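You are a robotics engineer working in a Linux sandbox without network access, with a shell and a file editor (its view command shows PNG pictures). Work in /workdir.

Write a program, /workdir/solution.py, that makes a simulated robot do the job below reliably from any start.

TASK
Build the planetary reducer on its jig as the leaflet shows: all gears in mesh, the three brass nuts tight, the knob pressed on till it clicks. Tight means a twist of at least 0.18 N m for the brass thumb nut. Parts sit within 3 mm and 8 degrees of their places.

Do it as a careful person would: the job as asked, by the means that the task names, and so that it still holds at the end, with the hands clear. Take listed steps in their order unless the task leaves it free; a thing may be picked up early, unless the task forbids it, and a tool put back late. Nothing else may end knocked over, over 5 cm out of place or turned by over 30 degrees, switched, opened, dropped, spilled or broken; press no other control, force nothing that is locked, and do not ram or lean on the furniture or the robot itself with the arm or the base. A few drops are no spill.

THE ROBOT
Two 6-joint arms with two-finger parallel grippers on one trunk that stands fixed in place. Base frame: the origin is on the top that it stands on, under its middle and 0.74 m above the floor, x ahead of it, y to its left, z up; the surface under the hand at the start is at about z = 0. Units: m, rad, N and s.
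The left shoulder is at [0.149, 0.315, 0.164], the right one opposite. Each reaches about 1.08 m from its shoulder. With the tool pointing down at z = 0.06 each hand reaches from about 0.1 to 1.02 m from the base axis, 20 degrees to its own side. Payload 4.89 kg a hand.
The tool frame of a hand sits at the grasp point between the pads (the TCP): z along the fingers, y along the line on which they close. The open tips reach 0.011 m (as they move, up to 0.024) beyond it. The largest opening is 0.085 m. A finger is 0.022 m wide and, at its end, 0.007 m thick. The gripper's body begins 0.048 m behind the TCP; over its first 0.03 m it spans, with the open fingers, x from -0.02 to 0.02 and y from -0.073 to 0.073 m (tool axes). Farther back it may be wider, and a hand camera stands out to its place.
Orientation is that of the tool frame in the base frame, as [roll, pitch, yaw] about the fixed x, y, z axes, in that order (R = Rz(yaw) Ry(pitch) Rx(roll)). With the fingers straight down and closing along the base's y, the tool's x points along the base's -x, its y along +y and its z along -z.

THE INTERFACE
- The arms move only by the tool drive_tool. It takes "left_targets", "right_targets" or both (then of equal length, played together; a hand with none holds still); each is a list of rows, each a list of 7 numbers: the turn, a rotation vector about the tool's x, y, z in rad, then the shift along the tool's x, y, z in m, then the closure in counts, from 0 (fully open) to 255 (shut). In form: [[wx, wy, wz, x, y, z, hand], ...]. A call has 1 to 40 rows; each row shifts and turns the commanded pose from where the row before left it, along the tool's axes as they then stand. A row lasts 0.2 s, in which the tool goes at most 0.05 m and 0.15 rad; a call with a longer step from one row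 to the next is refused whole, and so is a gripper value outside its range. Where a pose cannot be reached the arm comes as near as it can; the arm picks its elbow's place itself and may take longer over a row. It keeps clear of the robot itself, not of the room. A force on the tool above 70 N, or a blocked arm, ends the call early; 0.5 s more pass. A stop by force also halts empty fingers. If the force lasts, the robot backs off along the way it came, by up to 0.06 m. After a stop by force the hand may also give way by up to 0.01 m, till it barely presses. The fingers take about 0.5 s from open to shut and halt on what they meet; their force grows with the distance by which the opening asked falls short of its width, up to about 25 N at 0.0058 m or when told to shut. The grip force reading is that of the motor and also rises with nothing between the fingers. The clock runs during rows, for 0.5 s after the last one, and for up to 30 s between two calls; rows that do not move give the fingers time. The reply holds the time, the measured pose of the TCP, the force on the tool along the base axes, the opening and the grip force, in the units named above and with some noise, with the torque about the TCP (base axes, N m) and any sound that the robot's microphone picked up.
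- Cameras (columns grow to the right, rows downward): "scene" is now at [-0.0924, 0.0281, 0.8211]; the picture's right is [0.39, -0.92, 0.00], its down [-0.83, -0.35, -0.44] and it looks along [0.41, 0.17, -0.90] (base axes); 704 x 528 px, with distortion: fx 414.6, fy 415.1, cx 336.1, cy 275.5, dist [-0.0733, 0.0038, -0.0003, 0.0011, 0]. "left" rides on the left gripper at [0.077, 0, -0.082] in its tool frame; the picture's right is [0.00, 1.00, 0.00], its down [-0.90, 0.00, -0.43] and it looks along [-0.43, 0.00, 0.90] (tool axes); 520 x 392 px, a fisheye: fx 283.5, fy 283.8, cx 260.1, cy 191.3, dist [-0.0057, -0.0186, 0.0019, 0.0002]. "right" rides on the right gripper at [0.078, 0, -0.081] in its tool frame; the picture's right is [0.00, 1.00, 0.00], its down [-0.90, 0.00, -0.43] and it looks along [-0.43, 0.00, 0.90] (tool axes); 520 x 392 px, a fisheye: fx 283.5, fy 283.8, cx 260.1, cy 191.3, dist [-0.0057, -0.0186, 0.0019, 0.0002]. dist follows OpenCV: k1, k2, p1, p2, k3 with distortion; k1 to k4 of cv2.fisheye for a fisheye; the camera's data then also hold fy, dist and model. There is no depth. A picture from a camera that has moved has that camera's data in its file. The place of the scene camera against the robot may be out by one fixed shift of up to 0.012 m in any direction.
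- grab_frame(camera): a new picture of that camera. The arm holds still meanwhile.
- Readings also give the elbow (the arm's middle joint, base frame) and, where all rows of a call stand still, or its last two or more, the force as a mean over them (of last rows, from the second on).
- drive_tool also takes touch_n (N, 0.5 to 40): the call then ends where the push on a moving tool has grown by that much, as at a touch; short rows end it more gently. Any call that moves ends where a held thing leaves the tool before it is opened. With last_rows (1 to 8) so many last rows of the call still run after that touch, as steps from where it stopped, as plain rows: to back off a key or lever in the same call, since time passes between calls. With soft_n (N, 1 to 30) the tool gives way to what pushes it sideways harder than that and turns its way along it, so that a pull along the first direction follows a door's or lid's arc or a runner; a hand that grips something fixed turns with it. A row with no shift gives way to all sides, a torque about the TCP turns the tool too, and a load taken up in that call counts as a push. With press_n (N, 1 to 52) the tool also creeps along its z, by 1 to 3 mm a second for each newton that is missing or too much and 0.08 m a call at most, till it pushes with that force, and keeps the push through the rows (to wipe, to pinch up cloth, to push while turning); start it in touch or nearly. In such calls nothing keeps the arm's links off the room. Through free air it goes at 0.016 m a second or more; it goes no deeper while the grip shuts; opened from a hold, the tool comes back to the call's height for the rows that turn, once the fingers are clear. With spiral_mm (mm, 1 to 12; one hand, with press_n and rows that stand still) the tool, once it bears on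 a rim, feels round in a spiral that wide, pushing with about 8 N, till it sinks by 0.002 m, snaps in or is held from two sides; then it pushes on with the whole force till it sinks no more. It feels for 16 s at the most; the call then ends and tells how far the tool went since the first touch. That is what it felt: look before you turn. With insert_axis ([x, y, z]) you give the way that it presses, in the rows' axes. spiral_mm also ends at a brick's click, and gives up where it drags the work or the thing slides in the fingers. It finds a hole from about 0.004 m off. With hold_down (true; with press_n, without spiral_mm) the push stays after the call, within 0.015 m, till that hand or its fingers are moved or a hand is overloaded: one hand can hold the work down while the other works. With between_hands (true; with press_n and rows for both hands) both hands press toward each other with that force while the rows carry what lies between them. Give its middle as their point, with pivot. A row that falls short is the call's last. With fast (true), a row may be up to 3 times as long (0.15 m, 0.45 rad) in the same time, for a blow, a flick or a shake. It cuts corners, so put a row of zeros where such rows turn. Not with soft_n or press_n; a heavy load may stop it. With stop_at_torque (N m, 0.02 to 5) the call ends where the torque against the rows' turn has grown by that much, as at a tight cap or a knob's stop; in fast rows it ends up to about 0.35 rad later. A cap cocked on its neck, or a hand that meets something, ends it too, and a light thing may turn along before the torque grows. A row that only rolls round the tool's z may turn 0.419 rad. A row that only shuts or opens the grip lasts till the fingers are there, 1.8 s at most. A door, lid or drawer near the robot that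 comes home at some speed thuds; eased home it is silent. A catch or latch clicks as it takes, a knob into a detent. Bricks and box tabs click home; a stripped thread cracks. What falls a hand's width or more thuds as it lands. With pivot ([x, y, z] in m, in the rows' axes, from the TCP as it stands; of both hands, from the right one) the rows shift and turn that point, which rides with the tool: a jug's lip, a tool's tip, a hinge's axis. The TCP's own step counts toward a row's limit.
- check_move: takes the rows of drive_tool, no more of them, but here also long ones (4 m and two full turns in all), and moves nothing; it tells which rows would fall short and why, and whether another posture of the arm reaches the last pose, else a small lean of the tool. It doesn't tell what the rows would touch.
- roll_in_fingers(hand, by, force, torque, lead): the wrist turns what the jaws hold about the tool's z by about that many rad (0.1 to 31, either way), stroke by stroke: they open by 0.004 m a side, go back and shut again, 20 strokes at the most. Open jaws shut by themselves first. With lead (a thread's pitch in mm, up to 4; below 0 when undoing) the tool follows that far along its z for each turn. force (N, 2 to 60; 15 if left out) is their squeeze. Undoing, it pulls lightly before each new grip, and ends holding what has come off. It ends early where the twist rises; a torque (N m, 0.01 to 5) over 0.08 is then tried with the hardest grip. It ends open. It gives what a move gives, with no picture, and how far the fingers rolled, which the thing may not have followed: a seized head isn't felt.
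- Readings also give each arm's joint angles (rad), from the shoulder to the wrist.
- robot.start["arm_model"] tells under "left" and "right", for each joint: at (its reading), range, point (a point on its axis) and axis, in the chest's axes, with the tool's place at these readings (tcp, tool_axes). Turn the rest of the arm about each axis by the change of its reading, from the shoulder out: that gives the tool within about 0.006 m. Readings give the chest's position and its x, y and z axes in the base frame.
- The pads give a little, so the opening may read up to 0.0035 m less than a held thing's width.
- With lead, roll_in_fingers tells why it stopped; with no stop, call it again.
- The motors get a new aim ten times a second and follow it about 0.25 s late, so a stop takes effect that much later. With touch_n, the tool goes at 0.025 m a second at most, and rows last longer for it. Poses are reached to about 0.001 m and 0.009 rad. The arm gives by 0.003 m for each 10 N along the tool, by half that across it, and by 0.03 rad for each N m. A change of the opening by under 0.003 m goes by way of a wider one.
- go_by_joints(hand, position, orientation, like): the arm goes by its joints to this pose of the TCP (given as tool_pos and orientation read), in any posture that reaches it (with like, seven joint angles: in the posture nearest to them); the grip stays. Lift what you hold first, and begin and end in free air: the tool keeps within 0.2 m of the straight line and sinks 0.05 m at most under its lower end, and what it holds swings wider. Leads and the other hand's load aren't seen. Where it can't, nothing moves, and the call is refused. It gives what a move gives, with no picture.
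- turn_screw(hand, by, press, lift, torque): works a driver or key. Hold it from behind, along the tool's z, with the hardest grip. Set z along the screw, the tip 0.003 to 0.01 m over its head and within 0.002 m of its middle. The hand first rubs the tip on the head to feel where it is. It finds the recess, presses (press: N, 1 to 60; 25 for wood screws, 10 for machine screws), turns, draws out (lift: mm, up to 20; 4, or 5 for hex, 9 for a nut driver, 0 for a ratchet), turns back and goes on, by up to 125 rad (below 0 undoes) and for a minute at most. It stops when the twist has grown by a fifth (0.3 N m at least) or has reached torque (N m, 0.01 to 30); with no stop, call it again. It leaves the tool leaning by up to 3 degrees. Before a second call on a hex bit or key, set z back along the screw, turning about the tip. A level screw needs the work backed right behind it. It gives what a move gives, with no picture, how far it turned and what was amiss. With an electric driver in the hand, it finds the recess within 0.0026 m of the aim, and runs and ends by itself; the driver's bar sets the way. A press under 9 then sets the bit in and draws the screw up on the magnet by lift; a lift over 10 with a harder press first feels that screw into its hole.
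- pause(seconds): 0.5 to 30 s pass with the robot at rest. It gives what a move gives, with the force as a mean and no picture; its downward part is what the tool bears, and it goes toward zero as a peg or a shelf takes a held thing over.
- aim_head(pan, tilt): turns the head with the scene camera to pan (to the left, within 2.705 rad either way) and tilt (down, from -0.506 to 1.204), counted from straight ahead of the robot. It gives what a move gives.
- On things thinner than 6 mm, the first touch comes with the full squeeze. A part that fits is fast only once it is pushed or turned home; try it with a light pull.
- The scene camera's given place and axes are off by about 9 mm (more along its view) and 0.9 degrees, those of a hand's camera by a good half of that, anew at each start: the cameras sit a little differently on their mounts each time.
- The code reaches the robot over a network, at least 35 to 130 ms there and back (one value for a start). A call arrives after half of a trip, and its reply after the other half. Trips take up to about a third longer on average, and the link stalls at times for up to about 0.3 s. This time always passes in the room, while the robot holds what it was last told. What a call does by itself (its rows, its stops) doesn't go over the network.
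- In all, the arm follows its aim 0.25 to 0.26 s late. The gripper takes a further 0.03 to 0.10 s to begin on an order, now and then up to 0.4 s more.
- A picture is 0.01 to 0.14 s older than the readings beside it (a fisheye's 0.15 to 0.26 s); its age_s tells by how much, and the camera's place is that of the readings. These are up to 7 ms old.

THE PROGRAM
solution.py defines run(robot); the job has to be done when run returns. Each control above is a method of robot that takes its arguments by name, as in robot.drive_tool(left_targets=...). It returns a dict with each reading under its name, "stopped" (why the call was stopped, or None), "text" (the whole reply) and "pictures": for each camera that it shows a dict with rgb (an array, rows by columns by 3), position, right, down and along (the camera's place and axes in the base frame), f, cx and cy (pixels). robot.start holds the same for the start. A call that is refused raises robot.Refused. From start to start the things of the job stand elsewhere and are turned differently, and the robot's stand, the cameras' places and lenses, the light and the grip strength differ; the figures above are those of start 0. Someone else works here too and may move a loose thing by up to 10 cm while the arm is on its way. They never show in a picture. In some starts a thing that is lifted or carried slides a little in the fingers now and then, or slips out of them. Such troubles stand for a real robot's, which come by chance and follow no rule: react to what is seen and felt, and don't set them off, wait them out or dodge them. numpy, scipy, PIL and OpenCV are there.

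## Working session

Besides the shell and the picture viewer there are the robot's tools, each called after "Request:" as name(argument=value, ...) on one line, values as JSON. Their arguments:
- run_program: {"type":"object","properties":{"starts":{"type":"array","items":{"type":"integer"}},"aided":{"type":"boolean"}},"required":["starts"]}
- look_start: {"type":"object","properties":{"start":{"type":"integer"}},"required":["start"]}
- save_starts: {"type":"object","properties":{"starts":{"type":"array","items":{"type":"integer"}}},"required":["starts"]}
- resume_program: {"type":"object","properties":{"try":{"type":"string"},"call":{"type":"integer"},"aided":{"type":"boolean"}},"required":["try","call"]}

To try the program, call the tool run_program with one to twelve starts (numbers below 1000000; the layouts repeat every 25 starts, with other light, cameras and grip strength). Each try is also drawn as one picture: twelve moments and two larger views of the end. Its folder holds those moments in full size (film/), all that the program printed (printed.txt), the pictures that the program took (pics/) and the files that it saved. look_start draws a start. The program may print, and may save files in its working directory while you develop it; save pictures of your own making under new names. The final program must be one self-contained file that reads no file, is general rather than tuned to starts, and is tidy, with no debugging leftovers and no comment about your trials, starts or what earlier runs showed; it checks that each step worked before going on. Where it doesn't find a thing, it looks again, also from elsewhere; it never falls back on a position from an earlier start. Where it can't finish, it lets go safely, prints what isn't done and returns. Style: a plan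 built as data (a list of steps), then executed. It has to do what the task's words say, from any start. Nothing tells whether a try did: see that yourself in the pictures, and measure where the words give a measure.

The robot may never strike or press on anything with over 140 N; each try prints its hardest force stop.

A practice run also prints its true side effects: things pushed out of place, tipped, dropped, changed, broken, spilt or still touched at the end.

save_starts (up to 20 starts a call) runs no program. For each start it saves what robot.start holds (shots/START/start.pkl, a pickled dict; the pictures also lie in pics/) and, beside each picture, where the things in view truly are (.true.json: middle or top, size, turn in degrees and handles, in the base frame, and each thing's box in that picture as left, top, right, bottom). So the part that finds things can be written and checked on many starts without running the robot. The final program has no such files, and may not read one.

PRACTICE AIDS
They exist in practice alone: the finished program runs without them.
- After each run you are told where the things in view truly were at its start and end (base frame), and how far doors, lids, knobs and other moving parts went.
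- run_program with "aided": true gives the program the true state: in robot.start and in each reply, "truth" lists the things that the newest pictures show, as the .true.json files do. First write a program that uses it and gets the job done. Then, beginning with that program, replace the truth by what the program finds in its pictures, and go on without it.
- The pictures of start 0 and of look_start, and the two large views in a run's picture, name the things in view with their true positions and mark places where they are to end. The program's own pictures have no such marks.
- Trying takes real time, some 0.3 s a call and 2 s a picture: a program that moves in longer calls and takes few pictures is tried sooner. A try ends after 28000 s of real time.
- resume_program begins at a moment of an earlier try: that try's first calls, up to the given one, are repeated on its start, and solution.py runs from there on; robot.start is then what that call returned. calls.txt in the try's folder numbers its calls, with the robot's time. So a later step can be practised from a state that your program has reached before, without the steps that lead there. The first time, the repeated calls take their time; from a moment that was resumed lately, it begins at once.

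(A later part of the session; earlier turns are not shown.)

```bash
cd /workdir; cat dev/src/3a_spotting.py dev/src/4_bench.py
```

```text
# ---------------------------------------------------------------- spotting parts by colour

# Bounds on the logarithms of red / green, blue / green and green, each against the bench's.
COLOURS = {
    "bench": ((-0.11, 0.085), (-0.11, 0.09), (-1.1, 0.9)),
    "dark": ((0.06, 0.27), (-0.05, 0.25), (-4.0, -0.3)),
    "black": ((0.03, 0.3), (-0.15, 0.3), (-4.0, -0.55)),
    "grey": ((0.09, 0.3), (-0.03, 0.2), (-0.9, 0.9)),
    "reddish": ((0.17, 1.5), (-0.15, 0.25), (-2.5, 0.9)),
    "orange": ((0.5, 1.5), (-1.2, -0.05), (-2.0, 0.6)),
    "brass": ((0.15, 0.52), (-1.5, -0.3), (-2.0, 0.9)),
    "yellow": ((0.15, 0.45), (-4.0, -0.6), (-0.6, 0.9)),
    "green": ((-2.0, -0.2), (-1.5, -0.08), (-1.5, 0.6)),
}
# Colour, inner and outer radius and height of the face that a kind turns up; large kinds first.
# A sun gear passes for a nut and a toppled carrier for a knob until they are seen from close by.
FACES = {
    "jig": ("dark", 0.016, 0.066, 0.012),
    "cover": ("yellow", 0.007, 0.044, 0.006),
    "housing": ("grey", 0.010, 0.044, 0.015),
    "middle carrier": ("green", 0.005, 0.0295, 0.017),
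    "output carrier": ("black", 0.005, 0.0295, 0.025),
    "ring": ("dark", 0.035, 0.044, 0.017),
    "planet": ("orange", 0.005, 0.0125, 0.010),
    "bearing": ("reddish", 0.008, 0.015, 0.011),
    "nut": ("brass", 0.004, 0.013, 0.012),
    "knob": ("black", 0.0, 0.015, 0.015),
}
ALIKE = {"nut": ["sun"], "knob": ["output carrier"]}
SURE = 0.76
CELL = 0.002
CORNER = np.array([-0.12, -0.6])
GRID = np.stack(np.meshgrid(np.arange(-0.12, 0.9, CELL), np.arange(-0.6, 1.1, CELL), [MAT],
                            indexing="ij"), -1)[:, :, 0]


def against_bench(view):
    """The picture's colours as COLOURS counts them; the commonest greenish one is the bench's."""
    red, green, blue = np.log(cv2.GaussianBlur(view.rgb, (0, 0), 0.8) + 4).transpose(2, 0, 1)
    colours = np.dstack([red - green, blue - green, green])
    some = colours[::2, ::2].reshape(-1, 3)
    some = some[(some[:, 0] + some[:, 1] < -0.18) & (np.abs(some[:, :2] + 0.17).max(1) < 0.27) & (some[:, 2] > 3.6)]
    if len(some) < 100:
        raise Trouble("the picture shows no bench")
    counts, reds, blues = np.histogram2d(some[:, 0], some[:, 1], bins=36)
    i, j = np.unravel_index(cv2.GaussianBlur(counts, (0, 0), 1).argmax(), counts.shape)
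    return colours - np.median(some[norm(some[:, :2] - [reds[i], blues[j]]) < 0.06], axis=0)


def has_colour(colours, name):
    return cv2.inRange(colours, *zip(*COLOURS[name])) > 0


class Plan:
    """A picture laid flat on the bench's grid."""

    def __init__(self, view):
        self.eye = view.camera.p
        reach = 1.2 * self.eye[2]
        first, last = (np.maximum((self.eye[:2] + side - CORNER) / CELL, 0).astype(int) for side in (-reach, reach))
        self.window = np.s_[first[0]:last[0], first[1]:last[1]]
        self.points = GRID[self.window]
        self.colours = view.sample(against_bench(view), view.project(self.points))
        coarse = view.shows(self.points[1::3, 1::3], 0.02)
        self.seen = cv2.resize(coarse.astype(np.uint8), self.points.shape[1::-1]) > 0
        self.seen &= norm(self.points[..., :2] - self.eye[:2]) < reach
        self.bare = self.seen & has_colour(self.colours, "bench")

    def outline(self, centre, radius, height, bottom=0.0):
        """The cells that an upright cylinder hides."""
        mask = np.zeros(self.seen.shape, np.uint8)
        for z in np.linspace(bottom, height, 4):
            scale = self.eye[2] / (self.eye[2] - z)
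            cell = (self.eye + scale * (centre - self.eye) - self.points[0, 0]) / CELL
            cv2.circle(mask, (int(16 * cell[1]), int(16 * cell[0])), int(16 * scale * radius / CELL), 1, -1, shift=4)
        return mask > 0

    def share(self, mask, inner, outer):
        """The mask's share of a ring round each cell."""
        steps = np.arange(-int(outer / CELL), int(outer / CELL) + 1) * CELL
        radii = np.hypot(steps, steps[:, None])
        ring = ((radii >= inner) & (radii <= outer)).astype(np.float32)
        return cv2.filter2D(mask.astype(np.float32), -1, ring / ring.sum(), borderType=cv2.BORDER_CONSTANT)

    def squareness(self, place):
        """How a dark square plate at this place is turned, within a quarter turn."""
        dark = cv2.GaussianBlur(has_colour(self.colours, "dark").astype(np.float32), (0, 0), 2)
        along_x, along_y = np.gradient(dark)
        slopes = (along_x + 1j * along_y)[self.outline(place, 0.09, JIG_TOP) & self.seen]
        return np.angle(np.sum(slopes ** 4)) / 4

    def place_of(self, point, height):
        """Where a thing stands whose face at this height hides this point of the bench."""
        return (point + (self.eye - point) * height / self.eye[2]) * [1, 1, 0]

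    def spot(self, kind):
        """Yields the place and merit of what has this kind's face and bare bench around it."""
        colour, inner, outer, height = FACES[kind]
        scale = self.eye[2] / (self.eye[2] - height)
        coloured = has_colour(self.colours, colour) & self.seen
        face = self.share(coloured, inner * scale, outer * scale - 0.001)
        match = face - 0.6 * self.share(coloured, outer * scale + 0.001, outer * scale + 0.008)
        if kind == "ring":
            match -= 0.6 * self.share(~self.bare, 0, inner * scale - 0.008)
        while match.max() > 0.42:
            cell = np.unravel_index(match.argmax(), match.shape)
            place = self.place_of(self.points[cell], height)
            match[self.outline(place, 1.7 * outer, height, height)] = 0
            body = self.outline(place, SHAPES[kind].radius + 0.002, height)
            rim = self.outline(place, SHAPES[kind].radius + 0.012, height) & ~body
            if self.seen[rim].mean() > 0.5:
                rim &= self.seen
                merit = min(face[cell] + 0.1, 1) * (0.2 + 0.8 * self.bare[rim].mean() - 1.2 * coloured[rim].mean())
                if merit > SURE:
                    self.seen &= ~self.outline(place, outer + 0.002, height)
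                    yield place, float(merit)

    def patches(self, kind):
        """Yields the place and merit of each patch that might be this kind, hemmed in or toppled."""
        colour, inner, outer, height = FACES[kind]
        coloured = (has_colour(self.colours, colour) & self.seen).astype(np.uint8)
        coloured = cv2.morphologyEx(coloured, cv2.MORPH_OPEN, np.ones((3, 3)))
        _, labels, sizes, middles = cv2.connectedComponentsWithStats(coloured)
        fill = sizes[:, cv2.CC_STAT_AREA] * CELL ** 2 / (np.pi * (outer ** 2 - inner ** 2))
        for label in np.flatnonzero((fill > 0.3) & (fill < 2.6)):
            near, far = (cv2.dilate((labels == label).astype(np.uint8), np.ones((n, n))) for n in (5, 11))
            around = self.bare[far > near].mean()
            if around > 0.4:
                column, row = np.round(middles[label]).astype(int)
                yield self.place_of(self.points[row, column], height), float(SURE * around * min(fill[label] * 2, 1))


# ---------------------------------------------------------------- the bench

@dataclass(eq=False)
class Part:
    """A loose part as last seen on the bench; known once its outline was fitted from close by."""
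    kind: str
    pose: Pose
    merit: float = 1.0
    known: bool = False

    @property
    def middle(self):
        return self.pose.apply(SHAPES[self.kind].height / 2 * UP)

    @property
    def face(self):
        return FACES["nut" if self.kind == "sun" else self.kind]

    @property
    def may_be(self):
        return [self.kind] if self.known else [self.kind, *ALIKE.get(self.kind, ())]

    def columns(self):
        """Upright cylinders (x, y, radius, top) that hold it."""
        shape = SHAPES[self.kind]
        if self.pose.tilt > 0.1:
            return [(*self.middle[:2], shape.radius + 0.004, self.middle[2] + shape.radius)]
        if shape.radius < STUD_RADIUS or not self.known:
            return [(*self.pose.p[:2], shape.radius, shape.height)]
        ears = self.pose.apply(STUD_RADIUS * heading(THIRDS))
        return [(*self.pose.p[:2], 0.044, shape.height)] + [(*ear[:2], 0.009, shape.height) for ear in ears]


class Bench:
    """What is known of the bench: where it is bare, its walls, the jig and the loose parts."""
    LOW_THING, TALL_THING, LEAFLET_SLOPE, OWN_ROOM = 0.05, 0.26, 1.7, 0.33

    def __init__(self, walls, feet):
        self.walls, self.feet = walls, feet
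        self.jig, self.mapped = None, False
        self.stack_top = JIG_TOP
        self.forget()

    def forget(self):
        self.bare = np.zeros(GRID.shape[:2], bool)
        self.parts = []
        self.update()

    def sure_parts(self):
        return [part for part in self.parts if part.merit > SURE]

    def jig_gap(self, points):
        """Level distance from the jig's plate; below 0 over it."""
        beyond = np.abs(self.jig.inverse().apply(points)[..., :2] - JIG_MIDDLE) - JIG_HALF
        return norm(np.maximum(beyond, 0)) + np.minimum(beyond.max(-1), 0)

    def take_in(self, view):
        """Adds what a picture shows and drops the parts that it shows to be gone."""
        plan = Plan(view)
        if self.jig is not None:
            plan.seen &= ~plan.outline(self.jig.p, 0.064, self.stack_top)
            for z in (0, JIG_TOP):
                plan.seen &= self.jig_gap(plan.points + (plan.eye - plan.points) * z / plan.eye[2]) > 0.002
        bare = cv2.erode(plan.bare.astype(np.uint8), np.ones((2, 2))) > 0
        self.bare[plan.window] |= bare & (self.tall[plan.window] > 0) if self.mapped else bare
        for part in list(self.parts):
            colour, _, outer, height = part.face
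            cells = plan.outline(part.middle, outer, height, height)
            if cells.any() and plan.seen[cells].mean() > 0.8 and has_colour(plan.colours, colour)[cells].mean() < 0.2:
                self.parts.remove(part)
        for finder in (plan.spot, plan.patches):
            for kind in list(FACES)[self.jig is not None:]:
                for place, merit in finder(kind):
                    self.note(Part(kind, Pose.level(*place), merit))
        self.update()

    def note(self, new):
        """Lists a sighting, unless a likelier or larger part stands in its place."""
        def rank(part):
            return part.merit > SURE, part.face[2], part.merit

        if ball_gaps(np.array([[*new.pose.p, 0]]), self.feet)[0] < 0.015:
            return
        rivals = [part for part in self.parts
                  if norm((part.middle - new.middle)[:2]) < 0.9 * max(part.face[2], new.face[2]) + 0.008]
        if new.merit <= SURE:
            rivals = [part for part in rivals if part.merit > SURE or part.kind == new.kind]
        if not any(rank(part) > rank(new) or part.known for part in rivals):
            self.parts = [part for part in self.parts if part not in rivals] + [new]

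    def confirm(self, part):
        """Lists a part whose outline was fitted, in the place of all sightings there."""
        reach = max(0.02, 0.8 * part.face[2])
        self.parts = [other for other in self.parts if norm((other.middle - part.middle)[:2]) > reach] + [part]
        self.update()

    def cells(self, points):
        cells = np.clip(np.round((points[..., :2] - CORNER) / CELL).astype(int), 0, np.array(self.bare.shape) - 1)
        return cells[..., 0], cells[..., 1]

    def tall_gap(self, points):
        return self.tall[self.cells(points)]

    def signed_distance(self, taken):
        inside, outside = (cv2.distanceTransform(m.astype(np.uint8), cv2.DIST_L2, 5) for m in (taken, ~taken))
        return np.clip((outside - inside) * CELL, -1, 1)

    def paint(self, cells, part, value):
        """Sets the cells under and just round a part."""
        shape = SHAPES[part.kind]
        row, column = np.round((part.middle[:2] - CORNER) / CELL).astype(int).tolist()
        cv2.circle(cells.view(np.uint8), (column, row), int((shape.radius + 0.004 + 0.2 * shape.height) / CELL), value, -1)

    def take_away(self, part):
        self.parts.remove(part)
        self.paint(self.bare, part, 1)
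        self.update()

    def update(self):
        """Whatever is neither bare bench nor a known thing counts as an obstacle.

        Once the bench is mapped the walls and the tall things stay, for a low view can see under them.
        """
        unknown = cv2.morphologyEx((~self.bare).astype(np.uint8), cv2.MORPH_CLOSE, np.ones((3, 3)))
        for part in self.sure_parts():
            self.paint(unknown, part, 0)
        if self.jig is not None:
            unknown[self.jig_gap(GRID) < 0.008] = 0
        self.unknown = cv2.morphologyEx(unknown, cv2.MORPH_OPEN, np.ones((5, 5))) > 0
        self.low = self.signed_distance(self.unknown)
        if self.mapped:
            return
        for axis in (0, 1):
            wide = np.flatnonzero(self.bare.sum(1 - axis) * CELL > 0.08)
            if len(wide):
                self.walls[axis] = max(self.walls[axis], CORNER[axis] + wide[-1] * CELL - 0.02)
        broad = cv2.morphologyEx(unknown, cv2.MORPH_CLOSE, np.ones((9, 9)))
        broad = cv2.morphologyEx(broad, cv2.MORPH_OPEN, np.ones((55, 55)))
        broad[GRID[..., 0] < self.OWN_ROOM] = 0
        self.tall = self.signed_distance(broad > 0)

    def gaps(self, balls, ignore=None):
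        """Each ball's gap to the nearest thing.  Broad obstacles may lean back like the leaflet.

        ignore is a part, or the jig for what is stacked on it.
        """
        centres, z = balls[..., :3], balls[..., 2]
        low, tall = self.low[self.cells(centres)], self.tall_gap(centres)
        gaps = [(self.walls - centres[..., :2]).min(-1), np.maximum(low, z - self.LOW_THING),
                np.maximum((z + self.LEAFLET_SLOPE * tall) / np.hypot(1, self.LEAFLET_SLOPE), z - self.TALL_THING)]
        columns = [column for part in self.sure_parts() if part is not ignore for column in part.columns()]
        if self.jig is not None:
            gaps.append(np.maximum(self.jig_gap(centres), z - JIG_TOP))
            columns += [(*stud[:2], 0.003, STUD_TOP) for stud in self.jig.apply(STUD_RADIUS * heading(THIRDS))]
            if ignore is not self.jig:
                columns.append((*self.jig.p[:2], 0.065, self.stack_top))
        for x, y, radius, top in columns:
            aside, above = np.hypot(centres[..., 0] - x, centres[..., 1] - y) - radius, z - top
            gaps.append(np.where((aside > 0) & (above > 0), np.hypot(aside, above), np.maximum(aside, above)))
        return np.min(gaps, axis=0) - balls[..., 3]
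```

```bash
cd /workdir; cat dev/src/5_arm.py dev/src/6_scout.py
```

```text
# ---------------------------------------------------------------- moving an arm

ROBOT_GAP, TRAVEL_GAP = 0.012, 0.012
GUARD = 0.022  # the robot's own guard keeps this much farther from its arms
NOTCH = 0.001  # the arm comes to rest only at whole steps of this
GIVE = 0.0003  # m for each N along the tool
STEADY = {"soft_n": 20}  # yielding rows keep to their line more closely than plain ones
PARKED = [np.array([[pan, -0.2, 0.75, 0.55, TAU / 4, 0.0]]) for pan in (-0.4, 0.2, -1.0, -1.6, -2.2, -2.8)]


class Arm:
    """One arm: aim is the commanded pose of its TCP, at the measured one."""

    def __init__(self, robot, name):
        self.robot, self.name = robot, name
        self.chain = Chain(robot.start["arm_model"][name])
        self.other = self.bench = None
        self.mount, self.bias = np.zeros(6), np.zeros(3)
        self.opening = OPEN
        self.cargo, self.clicked = np.zeros((0, 4)), False
        self.read(robot.start)
        self.aim = self.at

    def read(self, reply):
        def value(key):
            return np.array(reply[f"{self.name}_{key}"], float)

        self.at = Pose(value("tool_pos") + self.bias, Rotation.from_euler("xyz", value("orientation")).as_matrix())
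        self.q = np.delete(value("joint angles"), 2)[None]
        self.force, self.torque = value("wrist_force"), value("wrist_torque")
        self.width = float(value("grip_width"))
        self.listen(reply)

    def listen(self, reply):
        self.said = reply["text"]
        sounds = self.said.partition("heard")[2].partition("\n")[0]
        self.clicked |= "snap" in sounds or "click" in sounds

    def balls(self, q=None):
        return np.concatenate(self.chain.balls(self.q if q is None else q, self.width), 1)[0]

    def rows(self, poses):
        closure = float(np.clip(255 * (1 - self.opening / OPEN), 0, 255))
        steps = [before.inverse() @ after for before, after in zip([self.aim] + poses, poses)]
        return [[*Rotation.from_matrix(s.R).as_rotvec().tolist(), *s.p.tolist(), closure] for s in steps]

    def play(self, poses, **options):
        """Drives through the poses, one a row; tells whether a touch or a twist ended it."""
        while poses:
            batch, poses = poses[:40], poses[40:]
            try:
                reply = self.robot.drive_tool(**{f"{self.name}_targets": self.rows(batch)}, **options)
            except self.robot.Refused as refusal:
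                raise Blocked(f"a move was refused: {refusal}") from refusal
            self.read(reply)
            stop = reply["stopped"]
            self.aim, short = batch[-1], norm(self.at.p - batch[-1].p) > 0.012
            if stop or options or short:
                self.take_bearings()
            if stop and "left the tool" in stop and len(self.cargo):
                raise Slipped("the part slipped out of the fingers")
            if stop and "left the tool" in stop and options:  # bare fingertips came off what they pressed on
                poses = line(self.aim, batch[-1], 0.004) + poses
                continue
            if stop and "as much as was asked" not in stop:
                self.aim = self.at
                raise Blocked(stop)
            if stop:
                return True
            if short and not options or "would meet" in self.said:
                raise Blocked("the arm fell short of its aim")
        return False

    def take_bearings(self):
        """Counts on from the measured place; the commanded axes stay while they agree with the measured."""
        turn = Rotation.from_matrix(self.aim.R.T @ self.at.R).magnitude()
        self.aim = Pose(self.at.p, self.aim.R if turn < 0.012 else self.at.R)

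    def move(self, *goals, step=0.03, rest=0, **options):
        """Straight from goal to goal; rest adds rows that stand still."""
        poses = []
        for goal in goals:
            poses += line(poses[-1] if poses else self.aim, goal, step)
        return self.play(poses + poses[-1:] * rest, **options)

    def rest(self, rows=2, **options):
        return self.play([self.aim] * rows, **options)

    def settle(self, goal, point=np.zeros(3), touch=6, within=0.62 * NOTCH):
        """Closes in on the goal by the readings, till this point of the tool is where the goal puts it.

        Tells whether it got there without a touch.
        """
        self.take_bearings()
        off = goal.apply(point) - goal.R @ point - self.at.p
        for _ in range(3):
            end = Pose(self.at.p + np.round(off / NOTCH) * NOTCH, goal.R)
            if self.move(end, step=0.004, rest=1, touch_n=touch, **STEADY):
                return False
            off = goal.apply(point) - self.at.apply(point)
            if np.abs(off).max() < within:
                break
        return norm(off) < 0.003

    def press(self, force, floor):
        """Creeps along the fingers with this force till the TCP stops or is down to the floor."""
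        for _ in range(12):
            before = self.at.p[2]
            self.rest(int(np.clip((before - floor) / (0.0004 * force), 3, 20)), press_n=force)
            if self.at.p[2] < floor or self.at.p[2] > before - 0.0004:
                return

    def set_opening(self, width):
        self.opening = width
        self.rest(1)

    def rise(self, by):
        self.take_bearings()
        self.move(self.aim.shifted(by * UP), step=0.008, **STEADY)

    def look(self):
        reply = self.robot.grab_frame(camera=self.name)
        self.listen(reply)
        balls = np.vstack([self.balls(), self.other.balls(), MAST])
        return View(reply["pictures"][self.name], self.mount, self.at, balls)

    def agree_with(self, views):
        """Finds the level shift between the tool's readings and the camera's place, from views of several yaws."""
        rows = np.vstack([np.hstack([view.tool.R, np.eye(3)[:, :2]]) for view in views] + [0.05 * np.eye(5)[3:]])
        offsets = np.concatenate([view.given.p - view.tool.p for view in views] + [np.zeros(2)])
        shift = np.append(np.linalg.lstsq(rows, offsets, rcond=None)[0][3:], 0)
        self.bias, self.at, self.aim = self.bias + shift, self.at.shifted(shift), self.aim.shifted(shift)

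    def viewpoint(self, target, yaw, lean, distance, below_middle=0.0):
        """The pose from which the camera sees the target at this distance."""
        axes = pointing_down(yaw, lean)
        pitch = CAMERA_PITCH + below_middle
        sight = np.array([-np.sin(pitch), 0, np.cos(pitch)])
        return Pose(target - axes @ (distance * sight + CAMERA_IN_TOOL), axes)

    def gaps(self, q, width=None, other_q=None, ignore=None):
        """Least gaps to the robot itself and to the things around, for each row of q."""
        inner, outer, hand = self.chain.balls(q, self.width if width is None else width)
        if ignore is None:
            hand = np.concatenate([hand, self.chain.carried(q, self.cargo)], 1)
        moving = np.concatenate([inner[:, 5:], outer, hand], 1)
        arms = [ball_gaps(moving, self.other.balls(other_q)), ball_gaps(hand, inner),
                ball_gaps(hand[:, 8:], outer[:, :14]), ball_gaps(outer[:, 14:], inner)]
        own = [np.concatenate(arms, 1) - GUARD, ball_gaps(moving, MAST)]
        around = self.bench.gaps(moving[:, 3:], ignore)
        return np.concatenate(own, 1).min(1), around.min(1)

    def ways(self, goal):
        """Joint paths to the goal: up, across and down again, the simplest first."""
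        def swing(start, end):
            places, axes = self.chain.forward(np.linspace(start, end, 20))
            turns = norm(Rotation.from_matrix(np.swapaxes(axes[:-1], 1, 2) @ axes[1:]).as_rotvec())
            rate = max(norm(np.diff(places, axis=0)).max() / 0.04, turns.max() / 0.135)
            return np.linspace(start, end, int(np.ceil(19 * rate)) + 2)[1:]

        def climb(pose, height):
            """Straight up, or drawing in toward the shoulder where the arm is stretched."""
            inward = (self.chain.base - pose.p) * [1, 1, 0]
            for share in (0, 0.04, 0.08, 0.15):
                top = pose.at_height(max(pose.p[2], height)).shifted(share * inward)
                path = self.chain.inverse([pose] + line(pose, top), margin=0.02)
                if path is not None:
                    return path
            return None

        chance = np.random.default_rng(0)
        for height in (0.0, 0.09, 0.12, 0.15, 0.19, 0.25, 0.33) + (0.2, 0.35) * 15:
            rise, fall = climb(self.aim, height), climb(goal, height)
            if rise is None or fall is None:
                continue
            fall = fall[::-1]
            across = swing(rise[-1], fall[0])
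            if height in (0.2, 0.35):
                via = (rise[-1] + fall[0]) / 2 + chance.normal(size=6) * [0.3, 0.3, 0.3, 0.3, 0.1, 0.5]
                via = np.clip(via, self.chain.low + 0.3, self.chain.high - 0.3)
                across = np.vstack([swing(rise[-1], via), swing(via, fall[0])])
            yield rise, across, fall

    def travel(self, goal, rest=0):
        """Goes to the goal by a way that keeps clear of everything."""
        for rise, across, fall in self.ways(goal):
            path = np.vstack([rise, across, fall])
            own, around = self.gaps(path)
            level = around[len(rise) - 1:len(rise) + len(across)]
            lowest = self.chain.carried(across, np.vstack([hand_balls(self.width), self.cargo]))
            if (own.min() > min(ROBOT_GAP - 0.002, own[0] - 0.002) and level.min() > TRAVEL_GAP
                    and (lowest[..., 2] - lowest[..., 3]).min() > Bench.LOW_THING
                    and around.min() > min(TRAVEL_GAP, around[0] - 0.002, max(around[-1] - 0.002, 0))):
                lift = [rise[1:], rise[-1:]] if len(rise) > 1 else []
                drop = [fall] if len(fall) > 1 else []
                poses = self.chain.poses(np.vstack(lift + [across] + drop))
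                self.play(poses + poses[-1:] * rest)
                return
        raise Blocked(f"the {self.name} arm has no clear way to {np.round(goal.p, 3)}")

    def parking_places(self):
        """Upright postures that are clear of the room; where it stands now comes first."""
        return [self.q] + [q for q in PARKED if self.gaps(q, other_q=PARKED[0])[1][0] > 0.03]

    def room_for(self, poses, width=None, ignore=None, least=0.0):
        """(gap to the robot, gap to things, posture of the other arm) for these poses, or None."""
        q = self.chain.inverse(poses)
        if q is None:
            return None
        best = None
        for parked in self.other.parking_places():
            own, around = (gap.min() for gap in self.gaps(q, width, parked, ignore))
            if around < least:
                return None
            if best is None or own > best[0] + 0.01:
                best = own, around, parked
            if own > 0.035:
                break
        return best if best[0] > ROBOT_GAP else None

    def park(self, q=PARKED[0]):
        if np.abs(q - self.q).max() > 0.05:
            self.travel(self.chain.poses(q)[0])

    def look_from(self, pose, sights=np.zeros((0, 3))):
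        """A picture from this pose, or None if it cannot be reached or the robot hides the sights."""
        room = self.room_for([pose])
        if not room or room[1] < TRAVEL_GAP:
            return None
        body = np.vstack([self.balls(self.chain.inverse([pose])), self.other.balls(room[2]), MAST])
        if np.sum(~in_sight(pose.apply(CAMERA_IN_TOOL), sights, body, 0.02)) > 0.2 * len(sights):
            return None
        try:
            self.make_room(room[2])
            self.travel(pose, rest=3)
        except Blocked:
            return None
        return self.look()

    def go(self, goal, then=(), ignore=None):
        """Travels to the goal, with the other arm out of the way of it and of the poses to follow."""
        room = self.room_for([goal, *then], ignore=ignore, least=-1)
        if not room:
            raise Blocked(f"the {self.name} arm has no room at {np.round(goal.p, 3)}")
        self.make_room(room[2])
        self.travel(goal, rest=3)

    def make_room(self, parked):
        """Has the other arm go to this posture, backing off first if it is in the way."""
        try:
            self.other.park(parked)
        except Blocked:
            self.park()
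            self.other.park(parked)


# ---------------------------------------------------------------- finding things

SURVEY = [("left", 0.38, 0.42, 1.57, 0.0), ("left", 0.38, 0.50, 1.57, 0.3), ("left", 0.28, 0.52, 2.2, 0.3),
          ("right", 0.33, -0.33, 1.57, 0.0), ("right", 0.33, -0.13, 1.57, 0.0), ("right", 0.33, 0.07, 1.57, 0.0),
          ("right", 0.33, 0.27, 1.57, 0.0), ("right", 0.24, 0.10, 2.7, 0.1)]
SURVEY_HEIGHT = 0.3
RECOGNISED = 0.62


class Scout:
    """Looks over the bench with both hand cameras."""

    def __init__(self, robot):
        self.left, self.right = Arm(robot, "left"), Arm(robot, "right")
        self.left.other, self.right.other = self.right, self.left
        body = np.vstack([self.left.balls(), self.right.balls()])
        free = (body[:, :2] + body[:, 3:]).max(0) + 0.015
        feet = np.array([[*self.left.chain.base, 0.085], [*self.right.chain.base, 0.085], [0, 0, 0, 0.05]])
        self.bench = Bench(np.maximum(free, self.left.chain.base[:2] + [0.5, 0.2]), feet)
        self.left.bench = self.right.bench = self.bench

    def look_at(self, target, radius, distance, arms=None, yaw=None, ignore=None):
        """A picture of the target and the arm that took it, from near yaw if that is given."""
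        sights = target + radius * heading(np.arange(8) * TAU / 8)
        options = []
        for rank, arm in enumerate(arms or (self.right, self.left)):
            rank += 20 * max(0.0, norm(target - arm.chain.base) - 0.87)
            for way in np.arange(16) * TAU / 16:
                turn = abs(wrap(way - (arm.aim.yaw + np.pi if yaw is None else yaw)))
                for lean, extra in ((0.0, 0.0), (0.0, 0.05), (0.3, 0.0), (0.3, 0.06), (0.55, 0.06)):
                    pose = arm.viewpoint(target, way, lean, distance + extra, -0.12)
                    ray = rod_balls(target + 0.02 * UP, pose.apply(CAMERA_IN_TOOL), min(radius, 0.015), 12)
                    hidden = max(0.0, -self.bench.gaps(ray, ignore).min())
                    cost = rank + (0.1 if yaw is None else 1) * turn + 3 * lean + 10 * extra + 80 * hidden
                    options.append((cost, arm, pose))
        for _, arm, pose in sorted(options, key=lambda option: option[0]):
            view = arm.look_from(pose, sights)
            if view:
                return arm, view
        raise Blocked(f"no camera can be brought over {np.round(target[:2], 2)}")

    def survey(self):
        """Maps the bench from above, finds the jig and calibrates both cameras on it."""
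        shots = []
        for aside in (0.0, 0.04, -0.04):
            shots += self.sweep(aside)
            jigs = sorted((part for part in self.bench.parts if part.kind == "jig"), key=lambda part: -part.merit)
            self.bench.parts = [part for part in self.bench.parts if part not in jigs]
            for jig in jigs[:3]:
                if self.bench.jig is None:
                    shots += self.calibrate(self.right, jig.pose.p, np.array([0.0, 1.6, 3.1, -1.6]) + 10 * aside)
            if self.bench.jig is not None:
                break
        else:
            raise Missing("the jig was not found")
        for turn in (0.0, 0.5, -0.5):
            views = self.calibrate(self.left, self.bench.jig.p, np.array([-1.6, 0.0, 1.6]) + turn)
            if views:
                break
        shots += views
        self.bench.forget()
        for arm, view in shots:
            view.set_mount(arm.mount)
            self.bench.take_in(view)
        self.bench.mapped = True

    def calibrate(self, arm, place, yaws):
        """Takes pictures of the jig and calibrates on them; returns them with the arm, or nothing if it fails."""
        try:
            views = [self.look_at(place + 0.03 * UP + aside * heading(yaw + TAU / 4), 0.05, 0.23, [arm], yaw)[1]
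                     for yaw, aside in zip(yaws, (0.05, -0.06, -0.05, 0.06))]
            self.fit_mount(arm, place, views)
        except Trouble as trouble:
            print(f"{arm.name} camera: {trouble}")
            arm.mount = np.zeros(6)
            return []
        return [(arm, view) for view in views]

    def fit_mount(self, arm, place, views):
        """Finds how the camera sits on its mount from pictures of the jig, and the jig too at first."""
        shape, known = SHAPES["jig"], self.bench.jig
        turns = [known.yaw] if known else Plan(views[0]).squareness(place) + np.arange(4) * TAU / 4
        loose = np.array([0.004, 0.004, 0.005, 0.01, 0.01, 0.03])

        def rough_fit(view, turn):
            starts = [Pose.level(*place[:2], z, turn) for z in (-0.014, -0.007, 0, 0.007, 0.014)]
            return likeliest(fit([view], shape, search(view, shape, spins(shape, start, 0.02), 0.02), loose, spans=(4, 3, 2))
                             for start in starts)

        turn = likeliest(rough_fit(view, turn) for view in views[:2] for turn in turns).pose.yaw
        fits = [rough_fit(view, turn) for view in views]
        marks = np.vstack([0.09 * heading(THIRDS + 1), STUD_RADIUS * heading(THIRDS) + STUD_TOP * UP])
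        seen = [view.project(f.pose.apply(marks)) for view, f in zip(views, fits)]

        def jig_pose(values):
            return Pose.level(values[6], values[7], 0, values[8])

        def misses(values):
            for view in views:
                view.set_mount(values[:6])
            gaps = [(view.project(jig_pose(values).apply(marks)) - pixels).ravel() for view, pixels in zip(views, seen)]
            return np.concatenate(gaps + [values[:6] / 0.01])

        values = least_squares(misses, [0] * 6 + [*place[:2], fits[0].pose.yaw], loss="soft_l1", x_scale=0.01).x
        arm.mount = values[:6].copy()
        result = fit(views, shape, jig_pose(values), ON_BENCH, mount=arm.mount)
        note("calib", arm.name, np.round(arm.mount * 1000, 1), np.round(result.pose.p, 4), round(result.pose.yaw, 4), round(result.support, 2), np.round([f.support for f in fits], 2))  # DEV
        if result.support < 0.45:
            raise Trouble("the pictures do not bear out the jig's outline")
        arm.agree_with(views)
        note("bias", arm.bias * 1000)  # DEV
        self.bench.jig = known or result.pose

    def examine(self, part, view):
        """Fits the part's outline in a close picture; a part that is not there leaves the list."""
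        screens = [(SHAPES["jig"], self.bench.jig)]
        fits = {kind: recognise(view, kind, part.middle, 0.004 if part.known else 0.015, screens) for kind in part.may_be}
        kind = max(fits, key=lambda kind: fits[kind].support)
        found = fits[kind].support > RECOGNISED
        note("examine", part.kind, round(part.merit, 2), part.pose.p, {k: round(float(f.support), 2) for k, f in fits.items()}, *([fits[kind].pose.p, np.degrees([fits[kind].pose.yaw, fits[kind].pose.tilt])] if found else []))  # DEV
        self.bench.parts.remove(part)
        self.bench.take_in(view)
        if found:
            part.kind, part.pose, part.merit, part.known = kind, fits[kind].pose, 1.0, True
            self.bench.confirm(part)
        return found

    def find(self, kind):
        """A loose part of this kind, as just seen from close by.  Looks from elsewhere till one turns up."""
        def doubt(part):
            unsure = max(0.0, SURE - part.merit)
            return tries(part) + 3 * unsure + 0.3 * (part.kind != kind) + 0.3 * norm(part.pose.p - self.bench.jig.p)

        def tries(part):
            return sum(norm(part.middle - place) < 0.02 for place in looked)

        looked = []
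        for sweep in range(3):
            for _ in range(7):
                parts = [part for part in self.bench.parts if kind in part.may_be and tries(part) < 2
                         and part.merit > 0.5 - 0.08 * sweep and self.bench.tall_gap(part.pose.p) > -0.01
                         and (part.pose.p[:2] < self.bench.walls - 0.01).all()]
                if not parts:
                    break
                part = min(parts, key=doubt)
                yaw = self.right.aim.yaw if tries(part) else None
                looked.append(part.middle)
                try:
                    _, view = self.look_at(part.middle, SHAPES[kind].radius, 0.17, yaw=yaw, ignore=part)
                    if not self.examine(part, view) and part.merit > SURE:
                        self.look_round(part.middle)
                    elif part in self.bench.parts and part.kind == kind:
                        return part
                except Blocked:
                    continue
            if sweep < 2:
                self.sweep(0.04 * sweep)
        raise Missing(f"no {kind} was found")

    def look_round(self, place):
        """Takes in the bench round a place from higher up."""
        self.bench.take_in(self.look_at(place * [1, 1, 0], 0.05, 0.3)[1])

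    def sweep(self, aside=0.0):
        """Pictures of the bench from above, each with the arm that took it."""
        shots = []
        for name, x, y, yaw, lean in SURVEY:
            arm = getattr(self, name)
            view = arm.look_from(Pose(np.array([x - aside, y + aside, SURVEY_HEIGHT]), pointing_down(yaw, lean)))
            if view:
                self.bench.take_in(view)
                shots.append((arm, view))
        return shots
```

```bash
cd /workdir; cat dev/src/7_handle.py
```

```text
# ---------------------------------------------------------------- taking parts up

@dataclass
class Grip:
    """How a kind is held: between the heights tip and top, where it has this width; clear is the opening to come with.

    base is the height of what the fingertips must keep off.  The fingers' middle is radius from the part's axis, at one of the spots round it,
    with the tool turned from there by one of the yaws (both in degrees).
    """
    tip: float
    top: float
    width: float
    clear: float
    radius: float = 0.0
    spots: tuple = (0,)
    yaws: tuple = tuple(range(0, 120, 15))
    base: float = 0.0

    def poses(self, lean=0.0):
        """Tool poses in the part's frame; lean turns the tool about the line on which it closes."""
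        tip = max(self.tip, self.base + 0.0008 + 0.011 * abs(np.sin(lean)))
        if tip > self.top - 0.003:
            return []
        return [backed(Pose(self.radius * heading(spot) + tip * UP, pointing_down(spot + yaw, lean)), tip_reach(self.width))
                for third in THIRDS for spot in np.radians(self.spots) + third for yaw in np.radians(self.yaws)]


GRIPS = {
    "housing": Grip(0.007, 0.017, 0.0087, 0.019, 0.0397, (40, 60, 80), (-90, 90)),
    "ring": Grip(0.009, 0.019, 0.0109, 0.021, 0.0386, (45, 55, 65, 75), (-90, 90)),
    "cover": Grip(0.0008, 0.008, 0.0188, 0.030, 0.056, (0,), (0, 180)),
    "bearing": Grip(0.0065, 0.013, 0.032, 0.042),
    "output carrier": Grip(0.0222, 0.0272, 0.0584, 0.068),
    "middle carrier": Grip(0.014, 0.019, 0.0584, 0.068),
    "planet": Grip(0.007, 0.012, 0.026, 0.036, yaws=(15, 45, 75, 105)),
    "sun": Grip(0.0145, 0.023, 0.010, 0.020),
    "nut": Grip(0.007, 0.0153, 0.0256, 0.036),
    "knob": Grip(0.004, 0.0155, 0.0298, 0.040),
}
BY_A_PIN = {kind: Grip(top + 0.001, top + 0.0098, 0.0078, 0.018, PIN_RADIUS, (0,), (-30, 0, 30, 150, 180, 210), top)
            for kind, top in (("output carrier", 0.0272), ("middle carrier", 0.019))}
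Hold = namedtuple("Hold", "merit grip pose")
HOVER = 0.045
LEANS = (0.0, 0.25, -0.25, 0.5, -0.5, 0.8, -0.8)
IN_FINGERS = np.array([0.001, 0.001, 0.0002, 0.004, 0.004, 0.05])
SLID = np.array([0.0005, 0.0005, 0.001, 0.01, 0.01, 0.03])
ASKEW = np.array([0.004, 0.004, 0.004, 0.08, 0.08, 0.2])


def filled(shape, pose):
    """Balls that fill a shape at this pose."""
    cells = np.unique(np.round(shape.rims[:, :3] / 0.008), axis=0) * 0.008
    return np.column_stack([pose.apply(cells), np.full(len(cells), 0.005)])


def backed(tool, by):
    """The tool pose drawn back along its fingers."""
    return tool.shifted(-by * tool.R[:, 2])


def roominess(room):
    return min(room[1], 0.008) + 0.1 * min(room[0], 0.04)


def nearest_alike(pose, period, other):
    """The pose turned about its own axis, by whole periods or freely, to be nearest to the other."""
    turn = (pose.inverse() @ other).yaw
    return pose @ Pose.level(0, 0, 0, period * np.round(turn / period) if period else turn)


class Handler(Scout):
    """Takes parts up and sets them down; held is the pose of the part in the frame of the holder's tool."""

    def __init__(self, robot):
        super().__init__(robot)
        self.kind = self.grip = self.held = self.holder = None

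    def holds(self, arm, part, grip, lean=0.0):
        """The holds by which the arm can take the part, the best first."""
        balls, found = hand_balls(grip.width), []
        for pose in grip.poses(lean):
            grasp = part.pose @ pose
            lowest = (grasp.apply(balls[:, :3])[:, 2] - balls[:, 3]).min()
            if lowest < 0 or abs(grasp.R[2, 1]) > 0.4 or grasp.R[2, 2] > -0.6:
                continue
            room = arm.room_for([backed(grasp, HOVER), grasp], grip.clear, part, -0.002)
            if room:
                turn = abs(wrap(grasp.yaw - arm.aim.yaw))
                found.append(Hold(roominess(room) - 0.0005 * turn - 0.008 * abs(grasp.R[2, 1]), grip, pose))
        return sorted(found, key=lambda hold: -hold.merit)

    def best_seat(self, arm, kind, held, seats):
        """Of seats that are alike to the part, the one with most room for the hand, as (merit, seat)."""
        found = [(-1, None)]
        for seat in seats:
            goal = seat @ held.inverse()
            poses = [goal.shifted((STUD_TOP + 0.03 - seat.p[2]) * UP), goal]
            room = arm.room_for(poses, GRIPS[kind].clear, self.bench.jig)
            if room:
                roll = abs(arm.chain.inverse(poses)[0, 5])
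                found.append((roominess(room) - 0.0005 * roll, seat))
        return max(found, key=lambda option: option[0])

    def pick(self, arm, part, hold):
        """Takes the part by this hold, after a last look, and lifts it."""
        _, grip, hold = hold
        grasp = part.pose @ hold
        arm.set_opening(grip.clear)
        arm.go(backed(grasp, HOVER), [grasp], part)
        if not self.examine(part, arm.look()):
            raise Trouble(f"the {part.kind} has been moved")
        seen = nearest_alike(part.pose, SHAPES[part.kind].period, grasp @ hold.inverse())
        grasp = seen @ hold
        if not arm.room_for([grasp], grip.clear, part, -0.002):
            raise Trouble(f"the fingers have no room round the {part.kind}")
        over = SHAPES[part.kind].height - grip.tip + 0.002
        if arm.settle(backed(grasp, over), within=0.0015) and arm.settle(grasp, touch=4, within=0.0008):
            arm.set_opening(0)
        note("grip", part.kind, arm.width, (arm.at.inverse() @ seen).p * 1000, hold.inverse().p * 1000)  # DEV
        if arm.opening or abs(arm.width - grip.width + 0.0005) > 0.003:
            arm.set_opening(grip.clear)
            arm.settle(backed(grasp, HOVER), within=0.003)
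            part.known = False
            raise Trouble(f"the fingers missed the {part.kind}")
        self.kind, self.grip, self.held, self.holder = part.kind, grip, arm.at.inverse() @ seen, arm
        self.held.p[1] = hold.inverse().p[1]
        arm.cargo = filled(SHAPES[part.kind], self.held)
        self.bench.take_away(part)
        arm.rise(HOVER)
        arm.rest()
        return self.measure(arm)

    def measure(self, arm):
        """Looks how the part lies in the fingers; tells whether it is held well enough to be put in."""
        self.check_grip(arm)
        shape, view = SHAPES[self.kind], arm.look()
        expected = arm.at @ self.held
        found = fit([view], shape, expected, IN_FINGERS)
        slid = likeliest(fit([view], shape, expected.shifted(-drop * UP), SLID) for drop in np.arange(-0.004, 0.013, 0.002))
        if slid.support > found.support + 0.15:
            found = slid
        known = found.support > 0.6
        if not known:
            starts = [spins(shape, expected.shifted(-drop * UP), min(shape.period / 2, 0.2)) for drop in (0, 0.004, 0.008)]
            found = likeliest([found] + [fit([view], shape, search(view, shape, start, 0.008), ASKEW) for start in starts])
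            known = found.support > 0.6 and shape.radius > 0.025
        d = arm.at.inverse() @ found.pose; note("in hand", found.support, slid.support, known, (d.p - self.held.p) * 1000, np.degrees(Rotation.from_matrix(d.R @ self.held.R.T).as_rotvec()))  # DEV
        self.held = arm.at.inverse() @ found.pose
        arm.cargo = filled(shape, self.held)
        tips = self.held.inverse().apply(tip_reach(arm.width) * UP)
        return known and tips[2] < self.grip.top - 0.0025

    def let_go(self, arm):
        arm.set_opening(self.grip.clear)
        arm.cargo, self.held, self.holder = arm.cargo[:0], None, None

    def look_for_dropped(self, arm):
        """Looks over the bench below the hand that lost its part."""
        below = (arm.at @ self.held).p * [1, 1, 0]
        self.let_go(arm)
        arm.rise(max(0.01, 0.16 - arm.at.p[2]))
        self.look_round(below)

    def free_spot(self, arm, kind, held):
        """A pose on the bare bench, well within the right arm's reach, at which the arm can set the part down."""
        points = np.column_stack([GRID[::8, ::8].reshape(-1, 3), np.zeros(GRID[::8, ::8, 0].size)])
        room = np.minimum(self.bench.gaps(points), ball_gaps(points, self.bench.feet) - 0.04) - SHAPES[kind].radius
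        reach = norm(points[:, :2] - self.right.chain.base[:2])
        cost = 0.1 * norm(points[:, :3] - arm.at.p) - np.minimum(room, 0.04)
        usable = np.flatnonzero((room > 0.008) & (reach > 0.35) & (reach < 0.8) & (points[:, 0] > 0.12))
        for point in points[sorted(usable, key=lambda index: cost[index])[:60]]:
            for turn in sorted(np.arange(-6, 6) * TAU / 12, key=abs):
                spot = Pose.level(*point[:2], 0, (arm.at @ held).yaw + turn)
                goal = spot @ held.inverse()
                room = arm.room_for([goal.shifted(2 * HOVER * UP), goal], self.grip.clear, self.bench.jig)
                if room and room[1] > 0.006:
                    return spot
        raise Trouble(f"there is no free spot for the {kind}")

    def set_down(self, arm):
        """Stands the held part on a free spot."""
        spot = self.free_spot(arm, self.kind, self.held)
        arm.go((spot @ self.held.inverse()).shifted(HOVER * UP), [spot @ self.held.inverse()], self.bench.jig)
        self.measure(arm)
        goal = spot @ self.held.inverse()
        if arm.settle(goal.shifted(0.004 * UP), touch=4, within=0.0015):
            arm.move(goal.shifted(-0.004 * UP), step=0.001, touch_n=2.5, **STEADY)
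        self.let_go(arm)
        arm.rise(HOVER)
        self.bench.note(Part(self.kind, spot))
        self.bench.update()

    def empty_hands(self):
        """After a trouble: draws the hands up, sets down what they hold and looks for what they lost.

        Tells whether a part was lost near the jig.
        """
        for arm in (self.left, self.right):
            try:
                if arm is not self.holder and arm.opening == 0:
                    arm.set_opening(arm.width + 0.01)
                if arm is self.holder:
                    self.draw_out(arm)
                    self.set_down(arm)
            except Slipped:
                near_jig = self.bench.jig_gap(arm.at.p) < 0.08
                self.look_for_dropped(arm)
                return near_jig
        return False

    def check_grip(self, arm):
        if arm.width < self.grip.width - 0.005:
            raise Slipped(f"the {self.kind} is no longer in the fingers")

    def draw_out(self, arm):
        """Lifts the held part straight up, clear of the stack if it is over the jig."""
        self.check_grip(arm)
        part = arm.at @ self.held
        over_jig = self.bench.jig_gap(part.p) < SHAPES[self.kind].radius
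        clear = max(STUD_TOP, self.bench.stack_top) + 0.015 if over_jig else 0.02
        if part.p[2] < clear:
            arm.rise(clear - part.p[2])

    def relay(self, part):
        """Moves a part that lies far off or awkwardly to a free spot, with whichever arm and lean can take it."""
        options = []
        for lean in LEANS:
            for rank, grip in enumerate(grips[part.kind] for grips in (GRIPS, BY_A_PIN) if part.kind in grips):
                options += [(hold.merit - 0.006 * abs(lean) - 0.003 * rank, arm, hold)
                            for arm in (self.right, self.left) for hold in self.holds(arm, part, grip, lean)[:1]]
            if any(merit > 0.004 for merit, _, _ in options):
                break
        if not options:
            raise Trouble(f"neither hand can take the {part.kind}")
        merit, arm, hold = max(options, key=lambda option: option[0])
        note("relay", arm.name, merit, np.degrees(hold.pose.tilt), hold.grip.width)  # DEV
        self.pick(arm, part, hold)
        self.set_down(arm)
```

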